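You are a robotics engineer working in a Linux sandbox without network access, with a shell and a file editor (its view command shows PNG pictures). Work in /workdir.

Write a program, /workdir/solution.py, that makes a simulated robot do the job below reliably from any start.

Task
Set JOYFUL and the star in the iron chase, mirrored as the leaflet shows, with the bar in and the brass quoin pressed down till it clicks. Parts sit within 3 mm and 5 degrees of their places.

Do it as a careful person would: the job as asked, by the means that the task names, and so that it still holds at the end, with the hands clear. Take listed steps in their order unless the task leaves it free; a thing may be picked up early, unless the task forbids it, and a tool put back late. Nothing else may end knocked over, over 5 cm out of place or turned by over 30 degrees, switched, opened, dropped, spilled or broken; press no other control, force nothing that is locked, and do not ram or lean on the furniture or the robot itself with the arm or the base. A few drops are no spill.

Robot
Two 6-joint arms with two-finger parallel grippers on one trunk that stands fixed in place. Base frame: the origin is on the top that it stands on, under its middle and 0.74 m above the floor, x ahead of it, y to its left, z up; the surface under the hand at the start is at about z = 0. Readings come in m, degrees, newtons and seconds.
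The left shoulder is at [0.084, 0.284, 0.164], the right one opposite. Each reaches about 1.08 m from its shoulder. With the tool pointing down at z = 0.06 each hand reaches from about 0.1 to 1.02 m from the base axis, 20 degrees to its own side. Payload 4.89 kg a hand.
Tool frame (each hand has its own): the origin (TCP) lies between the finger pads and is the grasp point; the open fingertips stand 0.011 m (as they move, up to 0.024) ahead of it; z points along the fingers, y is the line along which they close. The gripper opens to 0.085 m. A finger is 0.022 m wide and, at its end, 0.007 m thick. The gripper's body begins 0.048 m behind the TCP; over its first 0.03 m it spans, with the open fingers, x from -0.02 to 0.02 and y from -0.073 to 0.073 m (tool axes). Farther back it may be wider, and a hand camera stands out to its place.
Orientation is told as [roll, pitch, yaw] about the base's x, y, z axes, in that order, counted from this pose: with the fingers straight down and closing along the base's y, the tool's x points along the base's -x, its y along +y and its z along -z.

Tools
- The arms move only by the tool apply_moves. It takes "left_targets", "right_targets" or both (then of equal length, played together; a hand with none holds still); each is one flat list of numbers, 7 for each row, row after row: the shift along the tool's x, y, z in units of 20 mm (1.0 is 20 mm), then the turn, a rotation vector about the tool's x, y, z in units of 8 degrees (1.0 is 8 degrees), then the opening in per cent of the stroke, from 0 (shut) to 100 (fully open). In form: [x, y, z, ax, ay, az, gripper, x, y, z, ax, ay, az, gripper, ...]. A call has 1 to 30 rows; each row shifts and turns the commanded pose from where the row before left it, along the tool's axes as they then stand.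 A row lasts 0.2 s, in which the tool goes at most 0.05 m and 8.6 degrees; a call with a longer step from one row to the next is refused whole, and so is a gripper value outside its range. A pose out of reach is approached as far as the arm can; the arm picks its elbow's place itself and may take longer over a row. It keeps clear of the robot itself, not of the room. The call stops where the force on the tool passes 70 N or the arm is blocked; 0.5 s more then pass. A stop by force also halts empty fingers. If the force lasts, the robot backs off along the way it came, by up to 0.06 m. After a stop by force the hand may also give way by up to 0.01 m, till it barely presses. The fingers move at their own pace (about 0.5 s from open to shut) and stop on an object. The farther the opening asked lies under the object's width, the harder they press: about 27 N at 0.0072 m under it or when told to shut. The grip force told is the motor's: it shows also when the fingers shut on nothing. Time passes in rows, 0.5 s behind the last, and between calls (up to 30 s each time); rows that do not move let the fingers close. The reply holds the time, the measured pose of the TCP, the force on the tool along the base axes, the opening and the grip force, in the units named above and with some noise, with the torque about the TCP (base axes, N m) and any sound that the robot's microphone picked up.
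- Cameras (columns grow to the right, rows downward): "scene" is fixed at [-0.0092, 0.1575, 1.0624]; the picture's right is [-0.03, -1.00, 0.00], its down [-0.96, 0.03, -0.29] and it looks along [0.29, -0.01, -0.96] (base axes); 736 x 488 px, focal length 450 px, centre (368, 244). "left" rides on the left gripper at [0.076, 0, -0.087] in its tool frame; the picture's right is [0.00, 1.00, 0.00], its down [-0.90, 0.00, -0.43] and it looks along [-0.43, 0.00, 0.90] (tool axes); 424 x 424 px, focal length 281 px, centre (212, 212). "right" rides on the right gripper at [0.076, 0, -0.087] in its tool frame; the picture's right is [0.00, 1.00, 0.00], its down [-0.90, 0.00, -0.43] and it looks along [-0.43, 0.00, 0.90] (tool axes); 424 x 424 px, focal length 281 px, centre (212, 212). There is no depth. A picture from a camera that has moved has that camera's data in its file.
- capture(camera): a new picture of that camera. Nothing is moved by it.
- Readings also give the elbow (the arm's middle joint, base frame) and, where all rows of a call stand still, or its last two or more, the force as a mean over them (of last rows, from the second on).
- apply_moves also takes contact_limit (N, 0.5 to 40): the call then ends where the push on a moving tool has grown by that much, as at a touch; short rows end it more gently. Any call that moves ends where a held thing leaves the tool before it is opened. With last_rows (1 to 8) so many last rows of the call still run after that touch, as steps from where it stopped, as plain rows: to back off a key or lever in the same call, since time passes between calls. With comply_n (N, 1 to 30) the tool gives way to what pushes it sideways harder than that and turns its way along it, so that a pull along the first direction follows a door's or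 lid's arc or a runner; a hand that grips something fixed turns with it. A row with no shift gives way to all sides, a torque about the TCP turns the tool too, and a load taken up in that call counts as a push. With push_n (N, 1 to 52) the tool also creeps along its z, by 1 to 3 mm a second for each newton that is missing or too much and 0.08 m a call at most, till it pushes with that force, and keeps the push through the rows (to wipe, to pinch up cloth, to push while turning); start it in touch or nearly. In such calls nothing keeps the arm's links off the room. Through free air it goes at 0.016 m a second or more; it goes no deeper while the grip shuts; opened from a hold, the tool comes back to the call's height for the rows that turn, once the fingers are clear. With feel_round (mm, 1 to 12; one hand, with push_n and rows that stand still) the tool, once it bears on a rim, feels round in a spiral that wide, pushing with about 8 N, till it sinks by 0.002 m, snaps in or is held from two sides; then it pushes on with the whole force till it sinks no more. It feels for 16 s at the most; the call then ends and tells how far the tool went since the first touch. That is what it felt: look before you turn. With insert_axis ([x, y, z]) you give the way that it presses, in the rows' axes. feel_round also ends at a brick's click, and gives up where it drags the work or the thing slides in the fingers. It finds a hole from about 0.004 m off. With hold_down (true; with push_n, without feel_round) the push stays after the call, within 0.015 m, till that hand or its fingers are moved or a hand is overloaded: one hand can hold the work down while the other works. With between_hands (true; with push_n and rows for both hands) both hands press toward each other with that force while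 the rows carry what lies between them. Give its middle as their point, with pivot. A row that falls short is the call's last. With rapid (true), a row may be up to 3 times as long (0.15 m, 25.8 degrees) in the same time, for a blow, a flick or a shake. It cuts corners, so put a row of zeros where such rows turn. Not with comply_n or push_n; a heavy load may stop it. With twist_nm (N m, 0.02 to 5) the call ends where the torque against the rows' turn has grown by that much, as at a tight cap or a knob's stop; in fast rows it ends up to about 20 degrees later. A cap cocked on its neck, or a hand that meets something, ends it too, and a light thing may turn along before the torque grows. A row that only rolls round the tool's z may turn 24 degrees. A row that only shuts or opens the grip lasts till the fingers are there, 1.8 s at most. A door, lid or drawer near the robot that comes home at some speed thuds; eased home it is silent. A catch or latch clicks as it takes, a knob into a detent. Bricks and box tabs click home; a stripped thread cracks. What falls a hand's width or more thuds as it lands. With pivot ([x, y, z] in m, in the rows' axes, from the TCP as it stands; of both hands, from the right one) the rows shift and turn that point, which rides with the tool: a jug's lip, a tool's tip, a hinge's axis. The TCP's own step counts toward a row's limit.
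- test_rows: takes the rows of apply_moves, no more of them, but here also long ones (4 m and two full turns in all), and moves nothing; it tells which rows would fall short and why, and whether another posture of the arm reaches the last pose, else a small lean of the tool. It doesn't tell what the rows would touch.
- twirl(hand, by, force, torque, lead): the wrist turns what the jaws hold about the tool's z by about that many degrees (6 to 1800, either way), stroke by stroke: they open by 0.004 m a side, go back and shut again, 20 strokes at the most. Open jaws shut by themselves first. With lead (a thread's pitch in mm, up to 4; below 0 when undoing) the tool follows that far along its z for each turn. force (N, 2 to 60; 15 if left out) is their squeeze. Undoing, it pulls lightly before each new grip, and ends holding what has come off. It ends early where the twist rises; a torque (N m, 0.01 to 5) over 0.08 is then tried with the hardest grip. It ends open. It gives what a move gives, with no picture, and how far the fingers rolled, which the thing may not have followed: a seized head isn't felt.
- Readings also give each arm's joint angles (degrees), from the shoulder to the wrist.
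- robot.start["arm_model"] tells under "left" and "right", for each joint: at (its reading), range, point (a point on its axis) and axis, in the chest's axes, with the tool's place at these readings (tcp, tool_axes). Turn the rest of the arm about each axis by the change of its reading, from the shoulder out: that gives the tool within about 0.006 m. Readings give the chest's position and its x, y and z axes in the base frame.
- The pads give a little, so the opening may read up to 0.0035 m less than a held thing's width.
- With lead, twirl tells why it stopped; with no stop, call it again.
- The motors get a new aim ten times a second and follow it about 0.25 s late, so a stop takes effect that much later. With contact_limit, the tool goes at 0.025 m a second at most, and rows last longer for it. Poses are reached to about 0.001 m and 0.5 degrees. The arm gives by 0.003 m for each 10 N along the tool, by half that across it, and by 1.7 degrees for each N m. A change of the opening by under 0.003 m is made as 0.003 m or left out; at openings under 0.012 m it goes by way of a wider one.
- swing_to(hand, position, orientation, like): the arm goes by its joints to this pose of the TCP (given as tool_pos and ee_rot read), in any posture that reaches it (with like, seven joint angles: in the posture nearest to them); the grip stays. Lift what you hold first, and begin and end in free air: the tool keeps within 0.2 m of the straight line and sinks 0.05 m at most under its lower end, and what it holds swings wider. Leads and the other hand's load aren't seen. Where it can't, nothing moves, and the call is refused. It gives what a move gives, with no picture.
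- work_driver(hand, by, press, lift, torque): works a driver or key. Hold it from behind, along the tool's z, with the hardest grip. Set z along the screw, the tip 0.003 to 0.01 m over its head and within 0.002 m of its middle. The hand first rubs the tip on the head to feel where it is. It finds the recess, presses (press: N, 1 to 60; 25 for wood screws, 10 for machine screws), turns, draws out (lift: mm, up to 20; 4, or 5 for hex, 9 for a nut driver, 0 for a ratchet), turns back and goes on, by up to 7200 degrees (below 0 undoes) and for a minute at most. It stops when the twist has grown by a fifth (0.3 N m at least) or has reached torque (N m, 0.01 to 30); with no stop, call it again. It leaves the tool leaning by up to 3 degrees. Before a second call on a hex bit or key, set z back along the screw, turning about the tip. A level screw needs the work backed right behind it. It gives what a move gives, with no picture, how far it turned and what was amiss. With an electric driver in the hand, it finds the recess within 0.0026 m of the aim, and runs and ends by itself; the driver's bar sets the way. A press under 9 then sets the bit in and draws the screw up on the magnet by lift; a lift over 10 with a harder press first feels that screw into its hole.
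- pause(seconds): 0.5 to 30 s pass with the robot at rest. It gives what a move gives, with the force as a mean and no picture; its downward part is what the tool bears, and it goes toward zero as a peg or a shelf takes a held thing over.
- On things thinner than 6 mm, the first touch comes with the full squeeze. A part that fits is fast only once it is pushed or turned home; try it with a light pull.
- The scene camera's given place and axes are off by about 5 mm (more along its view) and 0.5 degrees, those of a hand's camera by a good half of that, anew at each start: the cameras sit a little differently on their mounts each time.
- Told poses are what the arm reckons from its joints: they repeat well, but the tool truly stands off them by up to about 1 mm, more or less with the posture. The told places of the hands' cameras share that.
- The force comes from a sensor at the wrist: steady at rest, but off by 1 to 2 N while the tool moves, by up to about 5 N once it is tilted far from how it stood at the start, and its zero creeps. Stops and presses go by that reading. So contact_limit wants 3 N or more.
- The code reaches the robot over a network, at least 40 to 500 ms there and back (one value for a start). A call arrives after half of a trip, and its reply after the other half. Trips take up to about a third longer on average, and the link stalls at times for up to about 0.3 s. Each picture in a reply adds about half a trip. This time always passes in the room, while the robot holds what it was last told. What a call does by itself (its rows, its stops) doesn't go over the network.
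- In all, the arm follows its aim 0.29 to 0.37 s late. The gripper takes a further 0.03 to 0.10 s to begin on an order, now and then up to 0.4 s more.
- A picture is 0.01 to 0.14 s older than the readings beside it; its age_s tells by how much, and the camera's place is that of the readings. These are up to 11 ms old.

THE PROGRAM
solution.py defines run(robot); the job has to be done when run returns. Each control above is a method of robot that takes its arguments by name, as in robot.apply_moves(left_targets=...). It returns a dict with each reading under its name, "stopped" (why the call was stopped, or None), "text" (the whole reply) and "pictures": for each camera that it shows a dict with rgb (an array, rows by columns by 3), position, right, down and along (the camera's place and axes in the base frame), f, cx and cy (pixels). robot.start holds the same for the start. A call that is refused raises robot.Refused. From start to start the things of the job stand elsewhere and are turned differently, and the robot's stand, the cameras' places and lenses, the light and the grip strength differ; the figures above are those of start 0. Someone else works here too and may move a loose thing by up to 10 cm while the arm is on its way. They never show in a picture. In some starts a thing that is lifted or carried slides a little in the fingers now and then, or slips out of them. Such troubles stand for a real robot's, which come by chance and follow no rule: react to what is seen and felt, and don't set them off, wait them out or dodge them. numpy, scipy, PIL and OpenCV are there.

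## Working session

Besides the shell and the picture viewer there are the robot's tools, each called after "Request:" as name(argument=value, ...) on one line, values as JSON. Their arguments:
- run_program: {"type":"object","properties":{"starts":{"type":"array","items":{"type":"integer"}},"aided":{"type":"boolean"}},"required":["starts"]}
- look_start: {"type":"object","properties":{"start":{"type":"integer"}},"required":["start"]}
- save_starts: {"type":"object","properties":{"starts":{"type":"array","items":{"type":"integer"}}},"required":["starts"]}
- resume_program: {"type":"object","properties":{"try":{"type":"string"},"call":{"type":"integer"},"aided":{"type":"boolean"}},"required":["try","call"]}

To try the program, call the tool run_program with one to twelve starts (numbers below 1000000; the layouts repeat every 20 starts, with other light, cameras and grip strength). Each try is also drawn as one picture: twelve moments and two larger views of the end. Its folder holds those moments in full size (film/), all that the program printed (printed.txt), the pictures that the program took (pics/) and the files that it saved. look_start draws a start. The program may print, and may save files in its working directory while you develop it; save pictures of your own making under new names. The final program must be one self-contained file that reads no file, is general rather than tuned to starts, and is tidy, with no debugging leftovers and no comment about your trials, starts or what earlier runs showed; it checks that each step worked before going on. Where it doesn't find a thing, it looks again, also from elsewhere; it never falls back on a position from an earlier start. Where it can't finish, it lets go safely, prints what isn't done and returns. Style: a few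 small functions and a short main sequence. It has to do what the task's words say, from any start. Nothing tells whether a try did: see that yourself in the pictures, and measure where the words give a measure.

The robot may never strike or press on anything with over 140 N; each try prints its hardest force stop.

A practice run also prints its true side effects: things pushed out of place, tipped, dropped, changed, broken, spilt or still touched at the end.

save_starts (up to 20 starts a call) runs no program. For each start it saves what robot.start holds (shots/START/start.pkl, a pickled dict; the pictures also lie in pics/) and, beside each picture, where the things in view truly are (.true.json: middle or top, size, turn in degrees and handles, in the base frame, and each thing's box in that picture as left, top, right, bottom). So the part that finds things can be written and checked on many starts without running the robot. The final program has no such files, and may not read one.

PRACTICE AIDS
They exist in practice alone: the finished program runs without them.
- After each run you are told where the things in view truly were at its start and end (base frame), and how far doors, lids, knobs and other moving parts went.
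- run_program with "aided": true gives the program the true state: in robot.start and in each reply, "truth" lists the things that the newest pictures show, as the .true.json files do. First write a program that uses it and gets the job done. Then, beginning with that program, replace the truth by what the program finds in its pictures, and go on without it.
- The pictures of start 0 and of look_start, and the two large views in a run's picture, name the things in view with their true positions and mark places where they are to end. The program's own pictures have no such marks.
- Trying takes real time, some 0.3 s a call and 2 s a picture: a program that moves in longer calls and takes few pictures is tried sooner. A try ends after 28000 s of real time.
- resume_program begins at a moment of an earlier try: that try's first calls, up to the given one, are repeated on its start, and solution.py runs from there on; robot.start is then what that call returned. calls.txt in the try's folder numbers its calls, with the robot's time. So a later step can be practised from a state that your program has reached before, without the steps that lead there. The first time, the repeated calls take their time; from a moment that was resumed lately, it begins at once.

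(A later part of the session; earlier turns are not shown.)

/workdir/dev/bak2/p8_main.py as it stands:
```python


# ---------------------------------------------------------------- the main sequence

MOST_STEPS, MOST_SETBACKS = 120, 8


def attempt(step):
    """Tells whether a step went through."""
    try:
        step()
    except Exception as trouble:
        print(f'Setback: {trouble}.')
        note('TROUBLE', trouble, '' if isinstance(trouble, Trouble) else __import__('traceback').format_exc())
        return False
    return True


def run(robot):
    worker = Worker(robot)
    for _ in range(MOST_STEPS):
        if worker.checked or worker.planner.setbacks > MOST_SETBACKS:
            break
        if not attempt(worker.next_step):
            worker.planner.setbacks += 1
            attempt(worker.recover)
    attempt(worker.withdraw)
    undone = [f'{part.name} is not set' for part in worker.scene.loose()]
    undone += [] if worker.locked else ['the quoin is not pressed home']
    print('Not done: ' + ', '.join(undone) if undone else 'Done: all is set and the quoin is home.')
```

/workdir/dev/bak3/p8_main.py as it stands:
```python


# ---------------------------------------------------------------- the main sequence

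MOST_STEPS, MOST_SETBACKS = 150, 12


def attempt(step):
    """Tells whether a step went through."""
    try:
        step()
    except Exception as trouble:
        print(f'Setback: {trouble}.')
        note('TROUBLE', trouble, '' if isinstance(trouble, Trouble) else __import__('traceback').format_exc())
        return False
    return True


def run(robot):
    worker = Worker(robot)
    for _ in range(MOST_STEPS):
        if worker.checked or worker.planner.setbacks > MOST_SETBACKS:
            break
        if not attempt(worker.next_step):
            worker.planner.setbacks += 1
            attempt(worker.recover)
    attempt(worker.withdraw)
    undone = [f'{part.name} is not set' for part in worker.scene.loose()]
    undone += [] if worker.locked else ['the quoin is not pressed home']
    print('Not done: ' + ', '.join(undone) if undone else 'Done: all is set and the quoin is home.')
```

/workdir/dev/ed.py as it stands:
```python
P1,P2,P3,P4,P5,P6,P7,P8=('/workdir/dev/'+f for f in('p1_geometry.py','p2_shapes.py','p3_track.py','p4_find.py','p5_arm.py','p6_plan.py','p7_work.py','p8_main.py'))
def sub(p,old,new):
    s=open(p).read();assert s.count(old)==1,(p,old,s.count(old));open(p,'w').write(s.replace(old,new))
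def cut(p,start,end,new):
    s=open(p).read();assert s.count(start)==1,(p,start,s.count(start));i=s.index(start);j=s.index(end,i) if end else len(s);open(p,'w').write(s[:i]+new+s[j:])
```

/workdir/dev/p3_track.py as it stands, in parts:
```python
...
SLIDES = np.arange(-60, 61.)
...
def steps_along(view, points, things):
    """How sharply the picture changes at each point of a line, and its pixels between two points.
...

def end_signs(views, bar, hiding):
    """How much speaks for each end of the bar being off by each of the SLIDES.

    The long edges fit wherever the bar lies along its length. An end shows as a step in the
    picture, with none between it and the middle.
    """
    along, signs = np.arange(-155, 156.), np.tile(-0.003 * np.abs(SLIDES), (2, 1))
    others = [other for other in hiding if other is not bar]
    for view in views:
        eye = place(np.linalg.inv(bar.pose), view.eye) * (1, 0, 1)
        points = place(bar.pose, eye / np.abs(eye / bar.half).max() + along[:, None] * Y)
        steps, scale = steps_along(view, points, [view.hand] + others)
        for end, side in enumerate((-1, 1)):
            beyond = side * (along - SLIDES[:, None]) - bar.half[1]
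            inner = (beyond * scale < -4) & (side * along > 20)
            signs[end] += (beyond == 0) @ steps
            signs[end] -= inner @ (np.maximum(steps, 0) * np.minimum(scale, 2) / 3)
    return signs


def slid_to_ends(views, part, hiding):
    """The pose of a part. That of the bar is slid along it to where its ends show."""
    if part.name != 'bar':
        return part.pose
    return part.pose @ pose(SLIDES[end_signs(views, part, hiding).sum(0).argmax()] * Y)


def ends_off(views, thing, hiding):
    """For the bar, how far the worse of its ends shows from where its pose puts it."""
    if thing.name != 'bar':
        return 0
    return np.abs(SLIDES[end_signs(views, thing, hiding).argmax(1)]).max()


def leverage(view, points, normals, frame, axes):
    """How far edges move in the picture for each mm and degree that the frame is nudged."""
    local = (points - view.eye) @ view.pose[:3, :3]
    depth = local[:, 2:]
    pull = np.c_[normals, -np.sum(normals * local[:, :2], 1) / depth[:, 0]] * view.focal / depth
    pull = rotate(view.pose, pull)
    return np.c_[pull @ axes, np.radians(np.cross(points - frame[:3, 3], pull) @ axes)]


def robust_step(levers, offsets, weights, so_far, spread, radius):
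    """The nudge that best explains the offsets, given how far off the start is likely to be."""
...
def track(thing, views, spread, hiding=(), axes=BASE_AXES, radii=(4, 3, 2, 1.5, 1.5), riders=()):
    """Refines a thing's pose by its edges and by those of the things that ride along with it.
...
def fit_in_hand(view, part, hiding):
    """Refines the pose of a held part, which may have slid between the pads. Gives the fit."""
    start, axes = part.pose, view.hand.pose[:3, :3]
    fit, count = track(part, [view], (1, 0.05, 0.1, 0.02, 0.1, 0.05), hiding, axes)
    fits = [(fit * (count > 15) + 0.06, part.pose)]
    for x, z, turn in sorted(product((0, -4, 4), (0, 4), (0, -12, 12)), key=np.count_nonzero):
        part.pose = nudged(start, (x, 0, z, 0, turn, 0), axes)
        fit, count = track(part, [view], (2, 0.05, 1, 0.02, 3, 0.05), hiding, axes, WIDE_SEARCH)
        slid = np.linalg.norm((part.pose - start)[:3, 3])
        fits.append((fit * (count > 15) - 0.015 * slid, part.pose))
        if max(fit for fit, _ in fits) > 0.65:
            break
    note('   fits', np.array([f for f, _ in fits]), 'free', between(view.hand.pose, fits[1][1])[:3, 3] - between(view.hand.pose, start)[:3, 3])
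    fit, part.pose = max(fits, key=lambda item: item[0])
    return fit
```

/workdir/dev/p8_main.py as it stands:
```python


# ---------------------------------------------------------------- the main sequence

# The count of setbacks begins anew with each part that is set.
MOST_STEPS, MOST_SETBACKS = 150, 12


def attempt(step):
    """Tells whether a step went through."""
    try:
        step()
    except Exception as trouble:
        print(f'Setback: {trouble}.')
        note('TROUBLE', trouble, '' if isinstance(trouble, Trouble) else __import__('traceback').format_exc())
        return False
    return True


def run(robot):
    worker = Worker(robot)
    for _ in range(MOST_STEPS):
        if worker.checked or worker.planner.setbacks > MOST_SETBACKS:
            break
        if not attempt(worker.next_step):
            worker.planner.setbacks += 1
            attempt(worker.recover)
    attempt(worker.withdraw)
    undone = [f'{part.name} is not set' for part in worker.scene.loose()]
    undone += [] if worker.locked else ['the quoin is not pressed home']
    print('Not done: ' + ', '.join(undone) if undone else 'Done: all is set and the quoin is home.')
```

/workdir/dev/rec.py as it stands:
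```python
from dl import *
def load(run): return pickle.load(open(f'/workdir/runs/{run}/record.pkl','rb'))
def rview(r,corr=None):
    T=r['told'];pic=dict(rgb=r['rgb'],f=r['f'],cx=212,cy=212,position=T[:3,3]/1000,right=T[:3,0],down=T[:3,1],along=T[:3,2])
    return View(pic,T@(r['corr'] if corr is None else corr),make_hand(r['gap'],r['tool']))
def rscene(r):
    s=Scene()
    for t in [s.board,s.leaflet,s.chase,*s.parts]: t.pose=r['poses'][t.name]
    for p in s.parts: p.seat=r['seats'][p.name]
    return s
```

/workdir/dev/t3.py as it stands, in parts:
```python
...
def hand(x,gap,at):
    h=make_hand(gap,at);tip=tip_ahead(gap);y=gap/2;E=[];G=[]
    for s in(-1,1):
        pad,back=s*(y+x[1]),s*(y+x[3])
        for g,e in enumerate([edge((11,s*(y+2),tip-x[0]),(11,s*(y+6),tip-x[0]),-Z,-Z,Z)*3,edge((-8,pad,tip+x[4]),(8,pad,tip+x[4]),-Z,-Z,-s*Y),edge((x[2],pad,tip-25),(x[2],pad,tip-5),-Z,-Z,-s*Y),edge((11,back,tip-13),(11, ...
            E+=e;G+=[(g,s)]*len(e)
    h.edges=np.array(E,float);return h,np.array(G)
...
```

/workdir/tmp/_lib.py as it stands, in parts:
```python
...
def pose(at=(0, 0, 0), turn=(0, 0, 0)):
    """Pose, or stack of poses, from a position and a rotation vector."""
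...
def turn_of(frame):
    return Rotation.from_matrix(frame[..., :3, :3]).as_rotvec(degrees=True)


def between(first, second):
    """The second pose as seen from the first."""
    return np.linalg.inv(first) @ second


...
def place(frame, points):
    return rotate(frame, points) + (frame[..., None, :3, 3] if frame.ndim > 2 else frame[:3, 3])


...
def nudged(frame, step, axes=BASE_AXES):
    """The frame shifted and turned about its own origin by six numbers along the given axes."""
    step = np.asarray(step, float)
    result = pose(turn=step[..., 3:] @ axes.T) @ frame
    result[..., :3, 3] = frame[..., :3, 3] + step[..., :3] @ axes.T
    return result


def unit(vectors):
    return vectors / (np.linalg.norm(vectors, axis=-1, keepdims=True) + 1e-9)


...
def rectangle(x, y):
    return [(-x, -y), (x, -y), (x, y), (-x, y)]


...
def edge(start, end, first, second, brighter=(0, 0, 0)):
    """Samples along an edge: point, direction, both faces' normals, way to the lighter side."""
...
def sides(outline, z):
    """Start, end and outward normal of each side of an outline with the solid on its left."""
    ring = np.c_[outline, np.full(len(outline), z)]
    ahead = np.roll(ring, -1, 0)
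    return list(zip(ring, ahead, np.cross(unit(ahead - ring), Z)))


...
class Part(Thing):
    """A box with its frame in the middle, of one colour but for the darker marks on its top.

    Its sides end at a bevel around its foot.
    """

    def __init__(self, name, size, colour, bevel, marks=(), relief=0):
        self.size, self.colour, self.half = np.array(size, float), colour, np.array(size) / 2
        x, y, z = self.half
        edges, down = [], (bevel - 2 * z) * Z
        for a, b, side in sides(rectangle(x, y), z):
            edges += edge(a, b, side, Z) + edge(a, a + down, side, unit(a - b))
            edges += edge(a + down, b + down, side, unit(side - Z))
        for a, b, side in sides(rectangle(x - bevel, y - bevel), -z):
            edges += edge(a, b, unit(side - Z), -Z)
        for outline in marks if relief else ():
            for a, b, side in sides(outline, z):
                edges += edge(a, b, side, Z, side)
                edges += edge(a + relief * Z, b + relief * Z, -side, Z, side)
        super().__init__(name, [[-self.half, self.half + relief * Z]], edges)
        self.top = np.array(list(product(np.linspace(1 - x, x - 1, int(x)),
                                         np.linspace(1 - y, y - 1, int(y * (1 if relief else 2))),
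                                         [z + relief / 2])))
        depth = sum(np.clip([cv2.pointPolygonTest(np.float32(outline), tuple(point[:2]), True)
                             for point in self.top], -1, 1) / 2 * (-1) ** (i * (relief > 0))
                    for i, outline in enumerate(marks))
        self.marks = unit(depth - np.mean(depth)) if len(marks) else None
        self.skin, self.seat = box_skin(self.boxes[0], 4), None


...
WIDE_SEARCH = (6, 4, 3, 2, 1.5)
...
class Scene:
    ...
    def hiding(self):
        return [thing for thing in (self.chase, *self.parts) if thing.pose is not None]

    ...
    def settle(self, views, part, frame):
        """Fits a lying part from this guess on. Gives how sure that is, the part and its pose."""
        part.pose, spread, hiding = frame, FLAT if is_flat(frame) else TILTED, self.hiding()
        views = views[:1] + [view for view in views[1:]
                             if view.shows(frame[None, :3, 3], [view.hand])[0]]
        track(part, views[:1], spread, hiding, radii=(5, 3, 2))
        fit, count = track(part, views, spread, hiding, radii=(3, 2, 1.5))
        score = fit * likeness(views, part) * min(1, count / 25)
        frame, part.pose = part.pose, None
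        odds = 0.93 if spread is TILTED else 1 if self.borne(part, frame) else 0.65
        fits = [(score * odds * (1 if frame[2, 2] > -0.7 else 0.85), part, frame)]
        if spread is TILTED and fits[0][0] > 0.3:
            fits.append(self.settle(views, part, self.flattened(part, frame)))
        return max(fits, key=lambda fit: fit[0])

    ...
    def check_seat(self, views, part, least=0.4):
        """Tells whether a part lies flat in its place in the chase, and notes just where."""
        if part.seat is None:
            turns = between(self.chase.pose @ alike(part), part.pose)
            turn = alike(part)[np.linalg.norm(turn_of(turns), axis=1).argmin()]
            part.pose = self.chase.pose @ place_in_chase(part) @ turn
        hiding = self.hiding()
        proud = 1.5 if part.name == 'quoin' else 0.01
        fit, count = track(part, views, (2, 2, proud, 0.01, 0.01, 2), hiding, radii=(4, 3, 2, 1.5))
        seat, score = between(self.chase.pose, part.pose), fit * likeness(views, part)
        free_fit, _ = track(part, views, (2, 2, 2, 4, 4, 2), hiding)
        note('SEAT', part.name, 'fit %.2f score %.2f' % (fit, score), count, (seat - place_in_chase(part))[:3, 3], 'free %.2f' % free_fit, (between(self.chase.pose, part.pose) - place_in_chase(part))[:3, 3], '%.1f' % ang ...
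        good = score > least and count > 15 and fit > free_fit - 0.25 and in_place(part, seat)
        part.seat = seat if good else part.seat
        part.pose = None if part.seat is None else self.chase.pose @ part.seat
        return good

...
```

View /workdir/tmp/a.png

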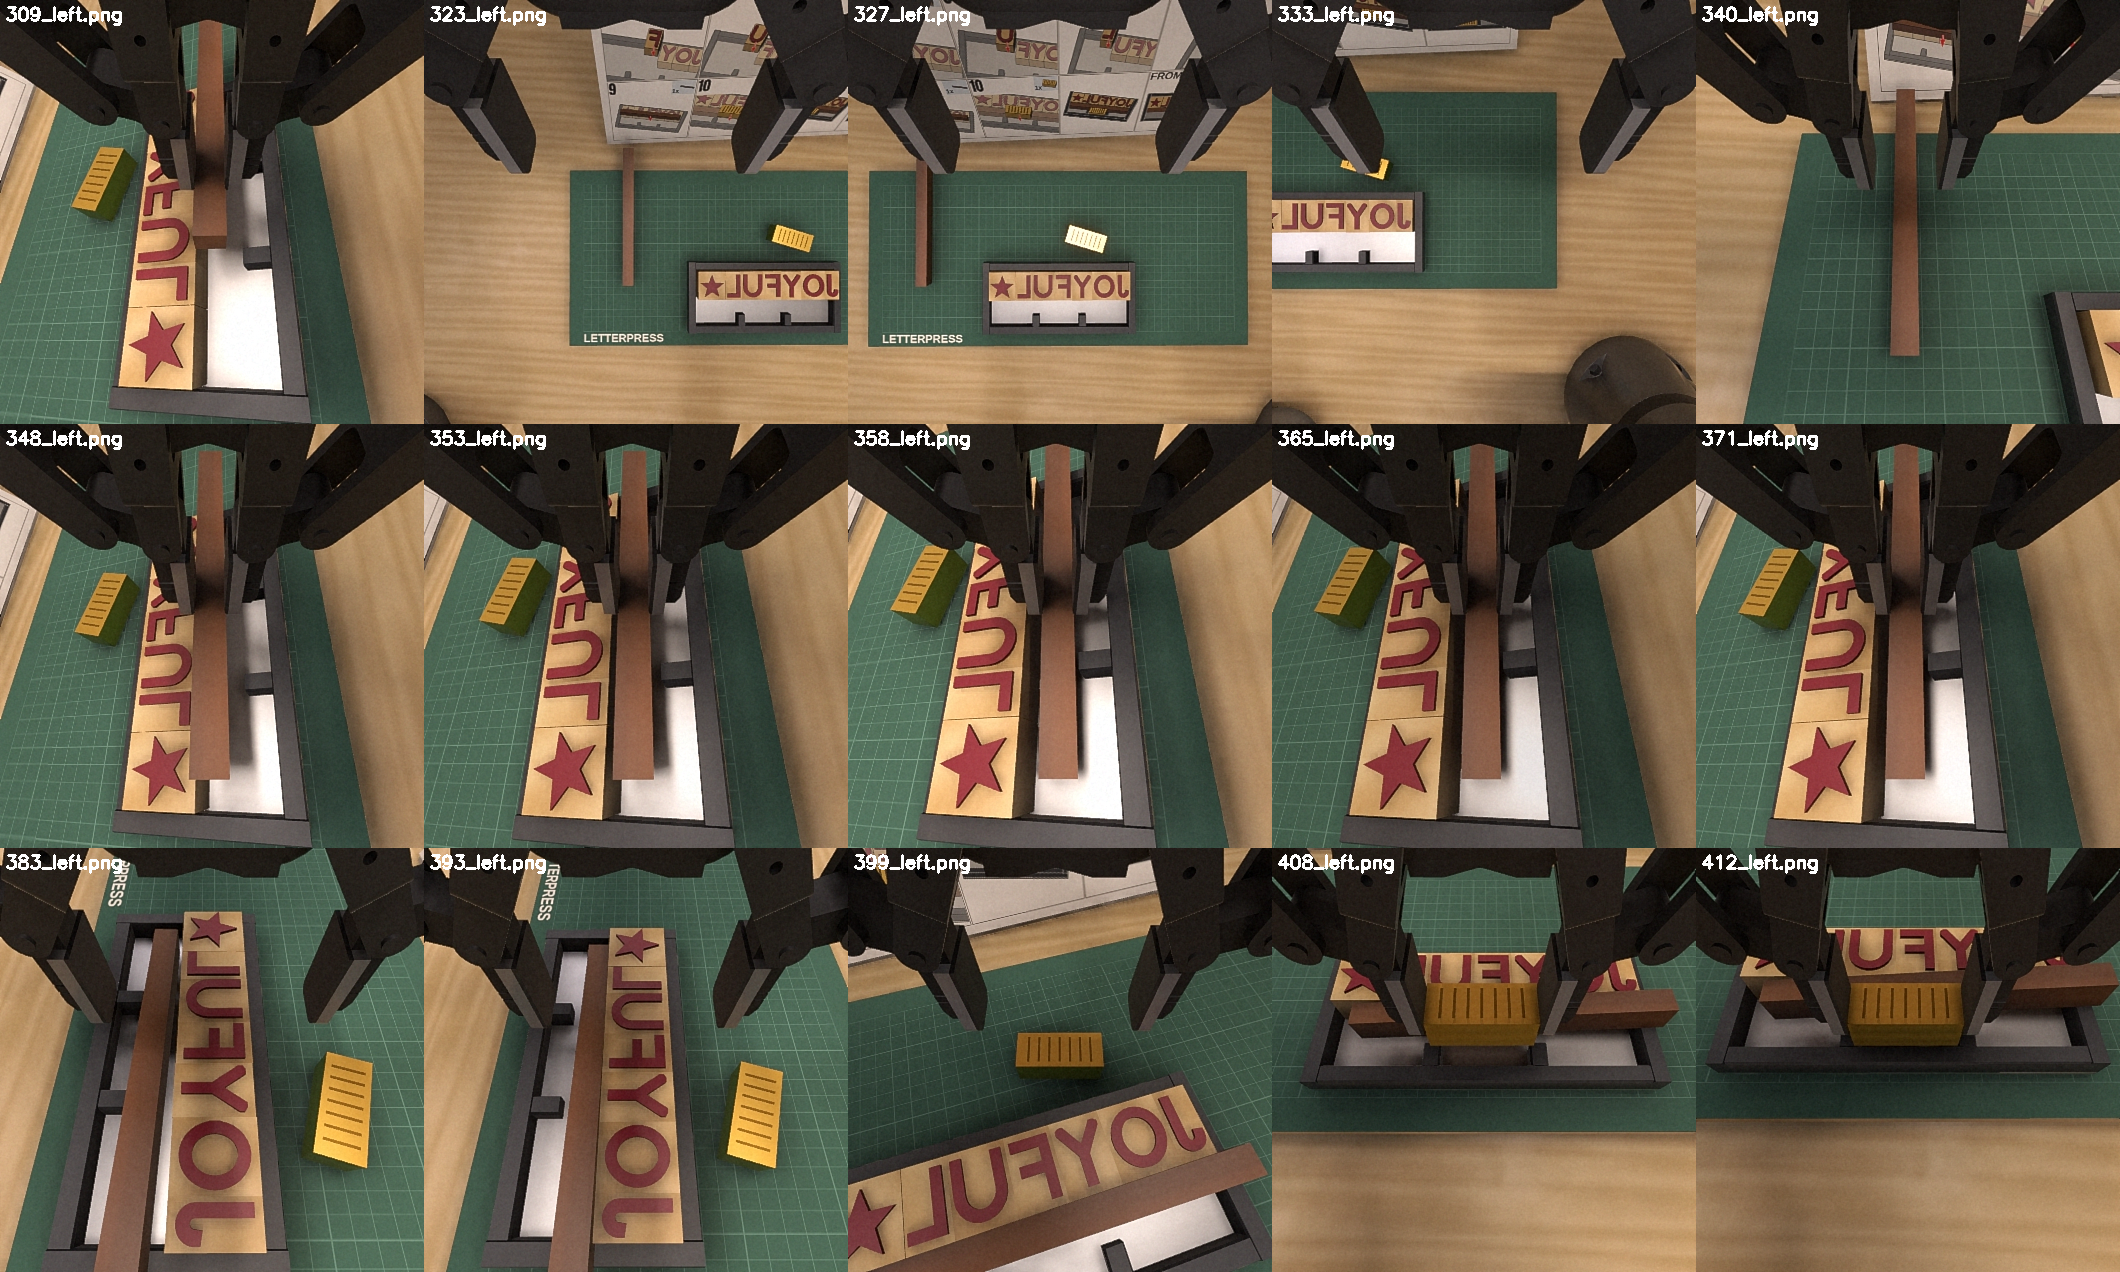

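```bash
cd /workdir/dev; export OMP_NUM_THREADS=1; mkdir -p bak4; cp p*.py bak4/; cat > e5.py <<'E'
from ed import *
sub(P2,"""        for a, b, side in sides(rectangle(x, y), z):
            edges += edge(a, b, side, Z) + edge(a, a + down, side, unit(a - b))
            edges += edge(a + down, b + down, side, unit(side - Z))
""","""        for a, b, side in sides(rectangle(x, y), z):
            weight = 3 if np.linalg.norm(b - a) < max(size) / 10 else 1
            edges += weight * edge(a, b, side, Z) + edge(a, a + down, side, unit(a - b))
            edges += weight * edge(a + down, b + down, side, unit(side - Z))
""")
sub(P2,"""    Its sides end at a bevel around its foot.
""","""    Its sides end at a bevel around its foot. The short ends of a long part count threefold.
""")
cut(P3,"def end_signs(","def leverage(",'''def slid_to_ends(views, part, hiding):
    """The pose of a part. That of the bar is slid along it if its ends show well off their places.

    The long edges fit wherever the bar lies along its length. An end shows as a step in the
    picture, with none between it and the middle.
    """
    if part.name != 'bar':
        return part.pose
    along, signs = np.arange(-155, 156.), -0.006 * np.abs(SLIDES)
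    others = [other for other in hiding if other is not part]
    for view in views:
        eye = place(np.linalg.inv(part.pose), view.eye) * (1, 0, 1)
        points = place(part.pose, eye / np.abs(eye / part.half).max() + along[:, None] * Y)
        steps, scale = steps_along(view, points, [view.hand] + others)
        for side in (-1, 1):
            beyond = side * (along - SLIDES[:, None]) - part.half[1]
            inner = (beyond * scale < -4) & (side * along > 20)
            signs += (beyond == 0) @ steps
            signs -= inner @ (np.maximum(steps, 0) * np.minimum(scale, 2) / 3)
    slide = SLIDES[signs.argmax()]
    return part.pose @ pose(slide * (abs(slide) > 2) * Y)


''')
sub(P3,"""    start, axes = part.pose, view.hand.pose[:3, :3]
    fit, count = track(part, [view], (1,""","""    start, axes = slid_to_ends([view], part, hiding), view.hand.pose[:3, :3]
    fit, count = track(part, [view], (1,""")
sub(P4,"""        track(part, views[:1], spread, hiding, radii=(5, 3, 2))
""","""        track(part, views[:1], spread, hiding, radii=(5, 3, 2))
        part.pose = slid_to_ends(views, part, hiding)
""")
sub(P4,"""        proud = 1.5 if part.name == 'quoin' else 0.01
""","""        part.pose = slid_to_ends(views, part, hiding)
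        proud = 1.5 if part.name == 'quoin' else 0.01
""")
E
python e5.py; cat > w15.py <<'E'
from w10 import *
# in-hand fits from perturbed holds
res=[]
for run,i,kind,rs,T in C:
    if kind!='hand':continue
    v=rview(rs[0]);s=rscene(rs[-1]);bar=s.parts[7];e=[];ax=v.hand.pose[:3,:3]
    bar.pose=T;f0=fit_in_hand(v,bar,s.hiding());T0=bar.pose
    for st in[(0,0,0),(3,0,0),(-3,0,0),(6,0,0),(-6,0,0),(13,0,0),(-13,0,0),(0,0,3),(0,0,-3),(0,0,7),(0,0,-7),(8,0,6),(-8,0,-6),(0,3,0)]:
        bar.pose=nudged(T0,(st[0],0,st[1],0,st[2],0),ax);f=fit_in_hand(v,bar,s.hiding());d=between(T0,bar.pose)
        e.append((f,d[1,3],d[2,3],turn_of(d)[0]))
    d=between(T,T0);res.append(e);e=np.array(e)
    print(run,i,'fit %.2f'%f0,'moved',np.r_[d[1:3,3],turn_of(d)[0]].round(1),'dy',e[:,1].round(),'dturn',e[:,3].round())
a=np.array(res);print((abs(a[...,1])>1.5).sum(0),(abs(a[...,3])>1.5).sum(0),len(a))
E
python w15.py | sed 's/  */ /g; s/\. / /g; s/-0 /0 /g'
```

```text
028_start25 81 fit 1.02 moved [0 0 0.] dy [0 0 0 0 0 0 0 0 5 0 0 0 8 -5.] dturn [ 0 0 0 0 0 0 0 3 -1 0 0 0 -3 1.]
028_start46 74 fit 0.99 moved [ 0 0 -0.] dy [ 0 0 0 1 -2 8 -8 11 -7 0 -17 -8 -17 4.] dturn [0 0 0 0 0 -1 1 -2 1 -7 -1 -6 4 0.]
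028_start49 133 fit 0.92 moved [0 0 0.] dy [ 0 0 0 0 0 0 0 0 -5 0 0 0 0 -0.] dturn [ 0 0 0 0 0 0 0 0 1 -2 0 -2 0 1.]
028_start50 68 fit 0.86 moved [0 0 0.5] dy [ 0 0 0 0 0 0 0 0 4 0 0 0 0 0.] dturn [0 0 0 0 0 0 0 0 -2 0 -1 2 0 -1.]
028_start51 72 fit 0.92 moved [0.2 0.9 0 ] dy [ 0 0 0 0 0 0 0 6 -6 17 -13 15 -10 6.] dturn [0 0 0 0 0 0 0 -2 2 -5 6 -4 4 -1.]
028_start52 41 fit 0.80 moved [ 3.9 0.3 -0.4] dy [ 0 0 -4 0 0 0 0 -4 0 -4 -4 -4 -4 -4.] dturn [ 0 0 0 0 0 0 0 1 -2 1 -1 1 1 1.]
028_start53 55 fit 0.94 moved [ 0.1 0.8 -0.1] dy [ 0 0 0 0 0 0 0 0 -4 0 0 0 0 -0.] dturn [0 0 0 0 0 0 0 0 1 0 0 -2 4 0.]
029_start100 45 fit 0.96 moved [0 0 -0.] dy [0 0 0 0 0 0 0 0 -2 4 0 2 -2 -0.] dturn [0 0 0 0 0 0 0 0 0 -1 0 -1 1 -0.]
029_start101 49 fit 0.94 moved [ 0 0 -0.] dy [ 0 0 0 0 0 -13 13 0 0 0 0 0 0 -0.] dturn [0 -1 -1 -1 -1 0 0 -3 0 -2 1 -2 0 -0.]
029_start102 41 fit 0.97 moved [ 0 -0.1 0.1] dy [ 0 0 0 0 0 0 -13 0 0 0 0 0 0 -5.] dturn [ 0 0 0 0 0 0 0 0 -2 0 0 0 0 1.]
029_start103 75 fit 0.99 moved [0 0.1 -0.1] dy [ 0 0 0 0 0 0 0 0 3 0 0 -14 8 -6.] dturn [0 0 0 0 0 0 0 0 -1 0 0 4 -4 1.]
029_start104 41 fit 0.96 moved [-0.1 0.6 0 ] dy [0 0 0 0 0 0 0 0 0 0 14 0 9 0.] dturn [ 0 0 0 0 0 0 0 0 0 0 -2 0 -3 -0.]
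029_start105 45 fit 0.99 moved [0 0.1 0.1] dy [ 0 0 0 0 0 0 13 0 -5 21 0 0 0 -0.] dturn [ 0 0 0 0 0 0 0 0 2 -1 0 0 0 -0.]
029_start106 45 fit 1.02 moved [ 0.2 0.1 0 ] dy [ 0 0 -1 1 -2 1 5 0 -6 -3 -16 0 -18 3.] dturn [0 0 0 0 0 0 -1 0 1 0 4 0 1 -0.]
029_start107 54 fit 0.92 moved [0 0 0.] dy [ 0 0 0 0 0 0 -13 0 0 0 0 0 0 0.] dturn [ 0 0 0 0 0 0 0 1 0 2 -1 2 0 2.]
029_start108 41 fit 0.92 moved [0 0 -0.] dy [ 0 0 0 0 0 0 -13 0 0 0 0 0 0 0.] dturn [0 0 0 0 0 0 0 0 -3 2 0 2 0 -1.]
029_start109 41 fit 0.93 moved [-0.1 0.6 0 ] dy [0 0 0 0 0 0 0 0 0 0 0 0 0 0.] dturn [ 0 0 0 0 0 0 0 0 -1 0 0 1 0 -0.]
030_start110 63 fit 0.94 moved [-0.1 0.5 -0.1] dy [0 0 0 0 0 0 0 0 4 0 0 0 0 0.] dturn [ 0 0 0 0 0 0 0 0 -1 0 0 2 -1 -1.]
030_start111 50 fit 0.95 moved [-0.1 1.1 -0.1] dy [ 0 0 0 0 0 0 -13 0 3 0 0 0 0 0.] dturn [ 0 0 0 0 0 0 0 0 -1 0 0 2 0 0.]
030_start112 41 fit 0.82 moved [0 0 0.] dy [ 0 4 4 4 4 4 -13 0 0 0 0 0 0 0.] dturn [ 0 0 0 0 0 0 0 2 0 2 -1 2 1 1.]
030_start113 66 fit 1.04 moved [0 0 0.] dy [0 0 0 0 0 0 0 7 -3 0 0 0 0 6.] dturn [ 0 0 0 0 0 0 0 -2 1 0 0 -2 3 -1.]
030_start114 41 fit 0.91 moved [-0.2 1 -0.1] dy [0 0 0 0 0 0 0 0 5 0 12 0 8 0.] dturn [ 0 0 0 0 0 0 0 0 -1 0 -5 0 -3 -0.]
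030_start115 43 fit 0.92 moved [-0.1 0.8 0 ] dy [0 0 0 0 0 0 0 0 0 0 0 0 0 -5.] dturn [ 0 0 0 0 0 0 0 0 0 0 0 1 0 1.]
030_start116 41 fit 0.98 moved [0 0 0.] dy [ 0 0 0 0 0 0 0 11 -4 24 -12 -8 -9 3.] dturn [ 0 0 0 0 0 0 0 -3 1 -1 5 -1 3 -1.]
030_start117 47 fit 1.02 moved [0 0 0.] dy [ 0 0 0 0 0 0 -13 0 0 0 0 0 0 0.] dturn [ 0 0 0 0 0 0 0 1 0 1 0 2 0 2.]
030_start118 41 fit 0.97 moved [0 0.1 0 ] dy [0 0 0 0 0 0 1 0 -2 0 14 0 15 0.] dturn [0 0 0 0 0 0 -3 0 1 0 -4 0 -4 0.]
030_start123 43 fit 0.94 moved [0.1 0.6 0.1] dy [ 0 0 0 0 0 0 0 0 0 0 0 0 -1 -0.] dturn [0 0 0 0 0 0 0 0 2 0 4 -2 5 1.]
030_start130 51 fit 0.99 moved [0 0.1 0.1] dy [0 0 0 0 0 0 13 8 -3 22 0 14 0 7.] dturn [ 0 0 0 0 0 0 0 -2 1 -2 0 -4 0 -2.]
030_start131 59 fit 0.95 moved [-0.1 0.8 -0.2] dy [0 0 0 0 0 0 0 0 3 0 4 0 4 -5.] dturn [ 0 0 0 0 0 0 0 0 -1 0 -1 2 -1 1.]
030_start131 60 fit 0.97 moved [-0.1 0.8 -0.9] dy [0 0 0 0 0 0 0 0 6 0 12 0 8 0.] dturn [ 0 0 0 0 0 0 0 0 -2 1 -4 1 -3 -0.]
031_start200 47 fit 0.96 moved [ 0.1 0.6 0 ] dy [ 0 0 0 0 0 0 0 6 -3 0 -1 0 0 5.] dturn [0 0 0 0 0 0 0 -2 1 0 6 -2 0 -1.]
031_start201 47 fit 0.97 moved [0 -0.1 -0.1] dy [0 0 0 0 0 0 13 6 0 0 0 19 0 4.] dturn [0 0 0 0 0 0 0 -2 3 0 0 -1 0 -1.]
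031_start203 54 fit 0.90 moved [2.8 0.4 0 ] dy [ 0 0 0 0 0 0 0 0 0 0 -9 0 -10 -0.] dturn [0 0 0 0 0 0 0 0 2 0 4 -2 5 0.]
031_start206 45 fit 0.94 moved [0 0 -0.] dy [0 0 0 0 0 0 0 0 0 0 0 -8 0 0.] dturn [0 0 0 0 0 0 2 0 0 0 0 -6 0 0.]
031_start208 43 fit 0.94 moved [-0.1 0.6 -0.2] dy [ 0 0 0 0 0 0 -13 0 0 0 0 0 0 0.] dturn [ 0 0 0 0 0 0 0 0 0 0 0 1 0 -0.]
031_start210 48 fit 0.92 moved [-0.1 0.7 -0.1] dy [0 0 0 0 0 0 0 0 5 0 0 0 0 0.] dturn [ 0 0 0 0 0 0 0 0 -1 0 0 2 -1 -1.]
031_start211 54 fit 0.93 moved [ 0.1 0.8 0 ] dy [ 0 0 0 0 0 0 0 0 0 0 0 0 0 6.] dturn [0 0 0 0 0 0 0 0 0 0 0 0 1 -1.]
031_start213 41 fit 0.97 moved [0 0 -0.] dy [0 0 0 0 0 0 0 5 -4 0 0 0 0 -0.] dturn [0 0 0 0 0 0 0 -1 1 0 0 0 0 -0.]
031_start214 46 fit 0.84 moved [0 0.8 -1 ] dy [ 0 0 0 0 0 0 0 0 5 0 0 0 9 -10.] dturn [ 0 0 0 0 0 0 0 0 -2 0 0 2 -5 2.]
031_start215 45 fit 0.95 moved [0 1 -1.2] dy [0 0 0 0 0 0 0 0 6 0 12 0 9 0.] dturn [ 0 0 0 0 0 0 0 0 -2 0 -5 1 -4 -0.]
031_start217 41 fit 0.93 moved [-0.1 0.5 0 ] dy [ 0 0 0 0 0 0 -13 0 0 0 0 0 0 0.] dturn [ 0 0 0 0 0 0 0 0 -1 0 0 1 0 -1.]
031_start218 41 fit 0.93 moved [0.1 0.7 0.1] dy [ 0 0 0 0 0 0 -8 0 0 0 -3 0 -3 -0.] dturn [ 0 0 0 0 0 0 1 0 0 0 0 0 1 -0.]
[ 0 1 2 1 3 3 15 9 24 7 13 9 17 16] [ 0 0 0 0 0 0 2 10 12 8 11 22 15 4] 42
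```

```bash
cd /workdir/dev; export OMP_NUM_THREADS=1; cat > w16.py <<'E'
from w10 import *
def fih(view,part,hiding,turns,enough,pen,pt):
    start, axes = part.pose, view.hand.pose[:3, :3]
    fit, count = track(part, [view], (1, 0.05, 0.1, 0.02, 0.1, 0.05), hiding, axes)
    fits = [(fit*count,.06,count, part.pose)]
    for turn in turns:
        part.pose = nudged(start, (0, 0, 0, 0, turn, 0), axes)
        part.pose = slid_to_ends([view], part, hiding)
        fit, count = track(part, [view], (2, 0.05, 1, 0.02, 3, 0.05), hiding, axes, WIDE_SEARCH)
        slid = np.linalg.norm((part.pose - start)[:3, 3])
        fits.append((fit*count, - pen * slid-pt*abs(turn),count, part.pose))
    return fits
if __name__=='__main__':
  res=[]
  for run,i,kind,rs,T in C:
    if kind!='hand':continue
    v=rview(rs[0]);s=rscene(rs[-1]);bar=s.parts[7];e=[];ax=v.hand.pose[:3,:3]
    T0=T
    for _ in range(2):
        bar.pose=T0;T0=max(fih(v,bar,s.hiding(),(0,-3,3),1,0,0)[1:],key=lambda f:f[0])[3]
    for st in[(0,0,0),(3,0,0),(-3,0,0),(6,0,0),(-6,0,0),(13,0,0),(-13,0,0),(0,0,3),(0,0,-3),(0,0,7),(0,0,-7),(8,0,6),(-8,0,-6),(0,3,0)]:
        bar.pose=S=nudged(T0,(st[0],0,st[1],0,st[2],0),ax);F=fih(v,bar,s.hiding(),(0,-4,4,-8,8,-12,12),1,0,0)
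        e.append([(f[0],f[2],np.linalg.norm((f[3]-S)[:3,3]),abs(turn_of(between(S,f[3]))[0]),*between(T0,f[3])[1:3,3],turn_of(between(T0,f[3]))[0]) for f in F])
    d=between(T,T0);res.append(e)
    print(run,i,np.r_[d[1:3,3],turn_of(d)[0]].round(1),e[0][0][:2],flush=True)
  np.save('/workdir/tmp/w16.npy',np.array(res))
E
time python w16.py | sed 's/np.float64//'
```

```text
028_start25 81 [-0.   0.2  0.2] ((48.89702208480221), 51)
028_start46 74 [ 0.1  0.2 -0.2] ((48.89048970085511), 53)
028_start49 133 [ 0.   0.6 -0.2] ((47.197182340114956), 52)
028_start50 68 [-0.  -0.1  0.4] ((42.31705289324224), 49)
028_start51 72 [ 0.2  1.  -0.1] ((50.138019311667556), 54)
028_start52 41 [ 0.  -0.5  0.8] ((46.14281949864769), 51)
028_start53 55 [ 0.1  1.  -0.2] ((51.930834329471246), 54)
029_start100 45 [0.  0.3 0. ] ((55.786016563168616), 61)
029_start101 49 [ 0.1  0.9 -0. ] ((36.453710195236994), 40)
029_start102 41 [ 0.  -0.2  0.2] ((51.756660581699975), 54)
029_start103 75 [-0.1  0.3  0.1] ((49.89608861699372), 54)
029_start104 41 [-0.1  0.7  0.1] ((60.28469105231637), 62)
029_start105 45 [ 0.   0.4 -0. ] ((48.257108343804084), 51)
029_start106 45 [ 0.3  0.3 -0.2] ((48.3150002018981), 50)
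029_start107 54 [-0.1  0.6 -0.3] ((35.95433815145324), 42)
029_start108 41 [-0.1  0.6  0.2] ((45.242070240522864), 51)
029_start109 41 [-0.1  0.7  0.1] ((45.91074943398847), 49)
030_start110 63 [-0.1  0.7  0. ] ((51.29343569041586), 54)
030_start111 50 [-0.2  1.3  0. ] ((49.01035417009268), 51)
030_start112 41 [ 0.1 -1.   1.5] ((47.85360847643056), 51)
030_start113 66 [ 0.   0.2 -0.1] ((48.477546532842744), 49)
030_start114 41 [-0.2  1.2  0.1] ((47.04033047215608), 51)
030_start115 43 [-0.1  0.9  0.1] ((50.46306785116432), 54)
030_start116 41 [-0.1  0.3 -0.1] ((45.757045103521264), 50)
030_start117 47 [-0.   0.   0.5] ((41.67552280343074), 43)
030_start118 41 [0.1 0.6 0.1] ((56.68463704037463), 60)
030_start123 43 [ 0.1  0.7 -0. ] ((46.78101238194458), 49)
030_start130 51 [ 0.1  0.6 -0.2] ((51.43244966093825), 54)
030_start131 59 [-0.1  1.  -0.1] ((49.478752006188174), 52)
030_start131 60 [-0.1  0.9 -0.8] ((51.00887648340593), 52)
031_start200 47 [ 0.1  0.7 -0.1] ((49.45626571638559), 51)
031_start201 47 [-0.  -0.2 -0.2] ((52.32556623203977), 54)
031_start203 54 [ 2.8  0.5 -0. ] ((44.21065867574463), 49)
031_start206 45 [-0.1  0.2 -0.1] ((64.5123299160504), 74)
031_start208 43 [-0.1  0.8 -0.1] ((51.50257952274934), 54)
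031_start210 48 [-0.1  0.9  0. ] ((48.44277190262646), 52)
031_start211 54 [ 0.1  0.9 -0.1] ((50.57457117306993), 54)
031_start213 41 [-0.  -0.2 -0.1] ((48.544903407520444), 51)
031_start214 46 [-0.1  1.  -0.8] ((41.94003134806273), 49)
031_start215 45 [-0.1  1.1 -1.1] ((50.31381415260856), 52)
031_start217 41 [-0.1  0.6  0.1] ((48.54094475591348), 52)
031_start218 41 [0.1 0.8 0.1] ((78.34720795759421), 83)
real	1m24.643s
user	1m24.324s
sys	0m0.194s
```

```bash
cd /workdir/dev; cat > w17.py <<'E'
import numpy as np
np.set_printoptions(linewidth=200)
a=np.load('/workdir/tmp/w16.npy')
m,c,sl,tu=[a[...,i] for i in range(4)]
def ev(name,s):
    b=np.take_along_axis(a,s.argmax(2)[...,None,None],2)[:,:,0]
    bad=(abs(b[...,4])>1.5)|(abs(b[...,6])>2)
    print(name,bad.sum(0),bad.sum(),'dz>2',(abs(b[...,5])>2).sum(),'fit of bad',np.percentile((b[...,0]/b[...,1])[bad],[10,50,90]).round(2) if bad.any() else '')
for bonus in(.06,.02):
 for pen in(.015,.005,.002):
  for pt in(0,.005):
    base=-pen*sl-pt*tu;base[...,0]=bonus
    ev(f'share {bonus} {pen} {pt}',m/c+base);ev(f'count {bonus} {pen} {pt}',m/c.max(2,keepdims=True)+base)
E
python w17.py
```

```text
share 0.06 0.015 0 [ 0  0  0  4  7 17 25  2  1  2  1  7  6  9] 81 dz>2 11 fit of bad [0.71 0.88 0.95]
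count 0.06 0.015 0 [ 0  2  1  2  4  7  3  2  1  2  1 13  5 10] 53 dz>2 6 fit of bad [0.59 0.77 0.92]
share 0.06 0.015 0.005 [ 0  0  0  4  7 17 25  2  1  2  1  7  6  7] 79 dz>2 8 fit of bad [0.71 0.88 0.95]
count 0.06 0.015 0.005 [ 0  2  1  2  4  6  4  2  1  2  1 10  5  7] 47 dz>2 6 fit of bad [0.57 0.74 0.93]
share 0.06 0.005 0 [ 0  0  0  2  5  2 16  2  1  2  1  6  6  9] 52 dz>2 9 fit of bad [0.8  0.9  0.95]
count 0.06 0.005 0 [0 1 1 3 3 3 2 2 2 2 2 7 5 9] 42 dz>2 3 fit of bad [0.67 0.74 0.93]
share 0.06 0.005 0.005 [ 0  0  0  2  2  2 16  2  1  2  1  6  5  8] 47 dz>2 7 fit of bad [0.81 0.9  0.95]
count 0.06 0.005 0.005 [0 1 1 3 3 3 2 2 2 2 2 6 5 8] 40 dz>2 3 fit of bad [0.56 0.74 0.93]
share 0.06 0.002 0 [ 0  0  0  1  3  2 15  2  1  2  1  6  5  8] 46 dz>2 8 fit of bad [0.8  0.9  0.96]
count 0.06 0.002 0 [0 0 1 3 3 2 2 2 2 2 2 5 5 8] 37 dz>2 3 fit of bad [0.57 0.79 0.94]
share 0.06 0.002 0.005 [ 0  0  0  1  2  2 15  2  1  2  1  6  4  8] 44 dz>2 6 fit of bad [0.8  0.9  0.95]
count 0.06 0.002 0.005 [0 0 1 3 3 2 2 2 2 2 2 5 5 8] 37 dz>2 2 fit of bad [0.56 0.74 0.94]
share 0.02 0.015 0 [ 0  0  0  4  7 10 24  2  1  2  1  7  6  9] 73 dz>2 11 fit of bad [0.77 0.89 0.95]
count 0.02 0.015 0 [ 0  0  1  2  3  6  3  2  1  2  1 13  5 10] 49 dz>2 5 fit of bad [0.62 0.79 0.93]
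share 0.02 0.015 0.005 [ 0  0  0  4  7 10 24  2  1  2  1  7  6  7] 71 dz>2 8 fit of bad [0.8  0.9  0.95]
count 0.02 0.015 0.005 [ 0  0  1  2  3  5  3  2  1  2  1 10  5  8] 43 dz>2 3 fit of bad [0.56 0.74 0.93]
share 0.02 0.005 0 [ 0  0  0  2  5  2 16  2  1  2  1  6  6  9] 52 dz>2 9 fit of bad [0.8  0.9  0.95]
count 0.02 0.005 0 [0 0 1 3 3 3 2 2 2 2 2 7 5 9] 41 dz>2 3 fit of bad [0.67 0.74 0.93]
share 0.02 0.005 0.005 [ 0  0  0  2  2  2 16  2  1  2  1  6  5  8] 47 dz>2 7 fit of bad [0.81 0.9  0.95]
count 0.02 0.005 0.005 [0 0 1 3 3 3 2 2 2 2 2 6 5 8] 39 dz>2 2 fit of bad [0.56 0.74 0.93]
share 0.02 0.002 0 [ 0  0  0  1  3  2 12  2  1  2  1  6  5  8] 43 dz>2 8 fit of bad [0.8  0.9  0.96]
count 0.02 0.002 0 [0 0 1 3 3 2 2 2 2 2 2 5 5 8] 37 dz>2 3 fit of bad [0.57 0.79 0.94]
share 0.02 0.002 0.005 [ 0  0  0  1  2  2 12  2  1  2  1  6  4  8] 41 dz>2 6 fit of bad [0.8  0.9  0.95]
count 0.02 0.002 0.005 [0 0 1 3 3 2 2 2 2 2 2 5 5 8] 37 dz>2 2 fit of bad [0.56 0.74 0.94]
```

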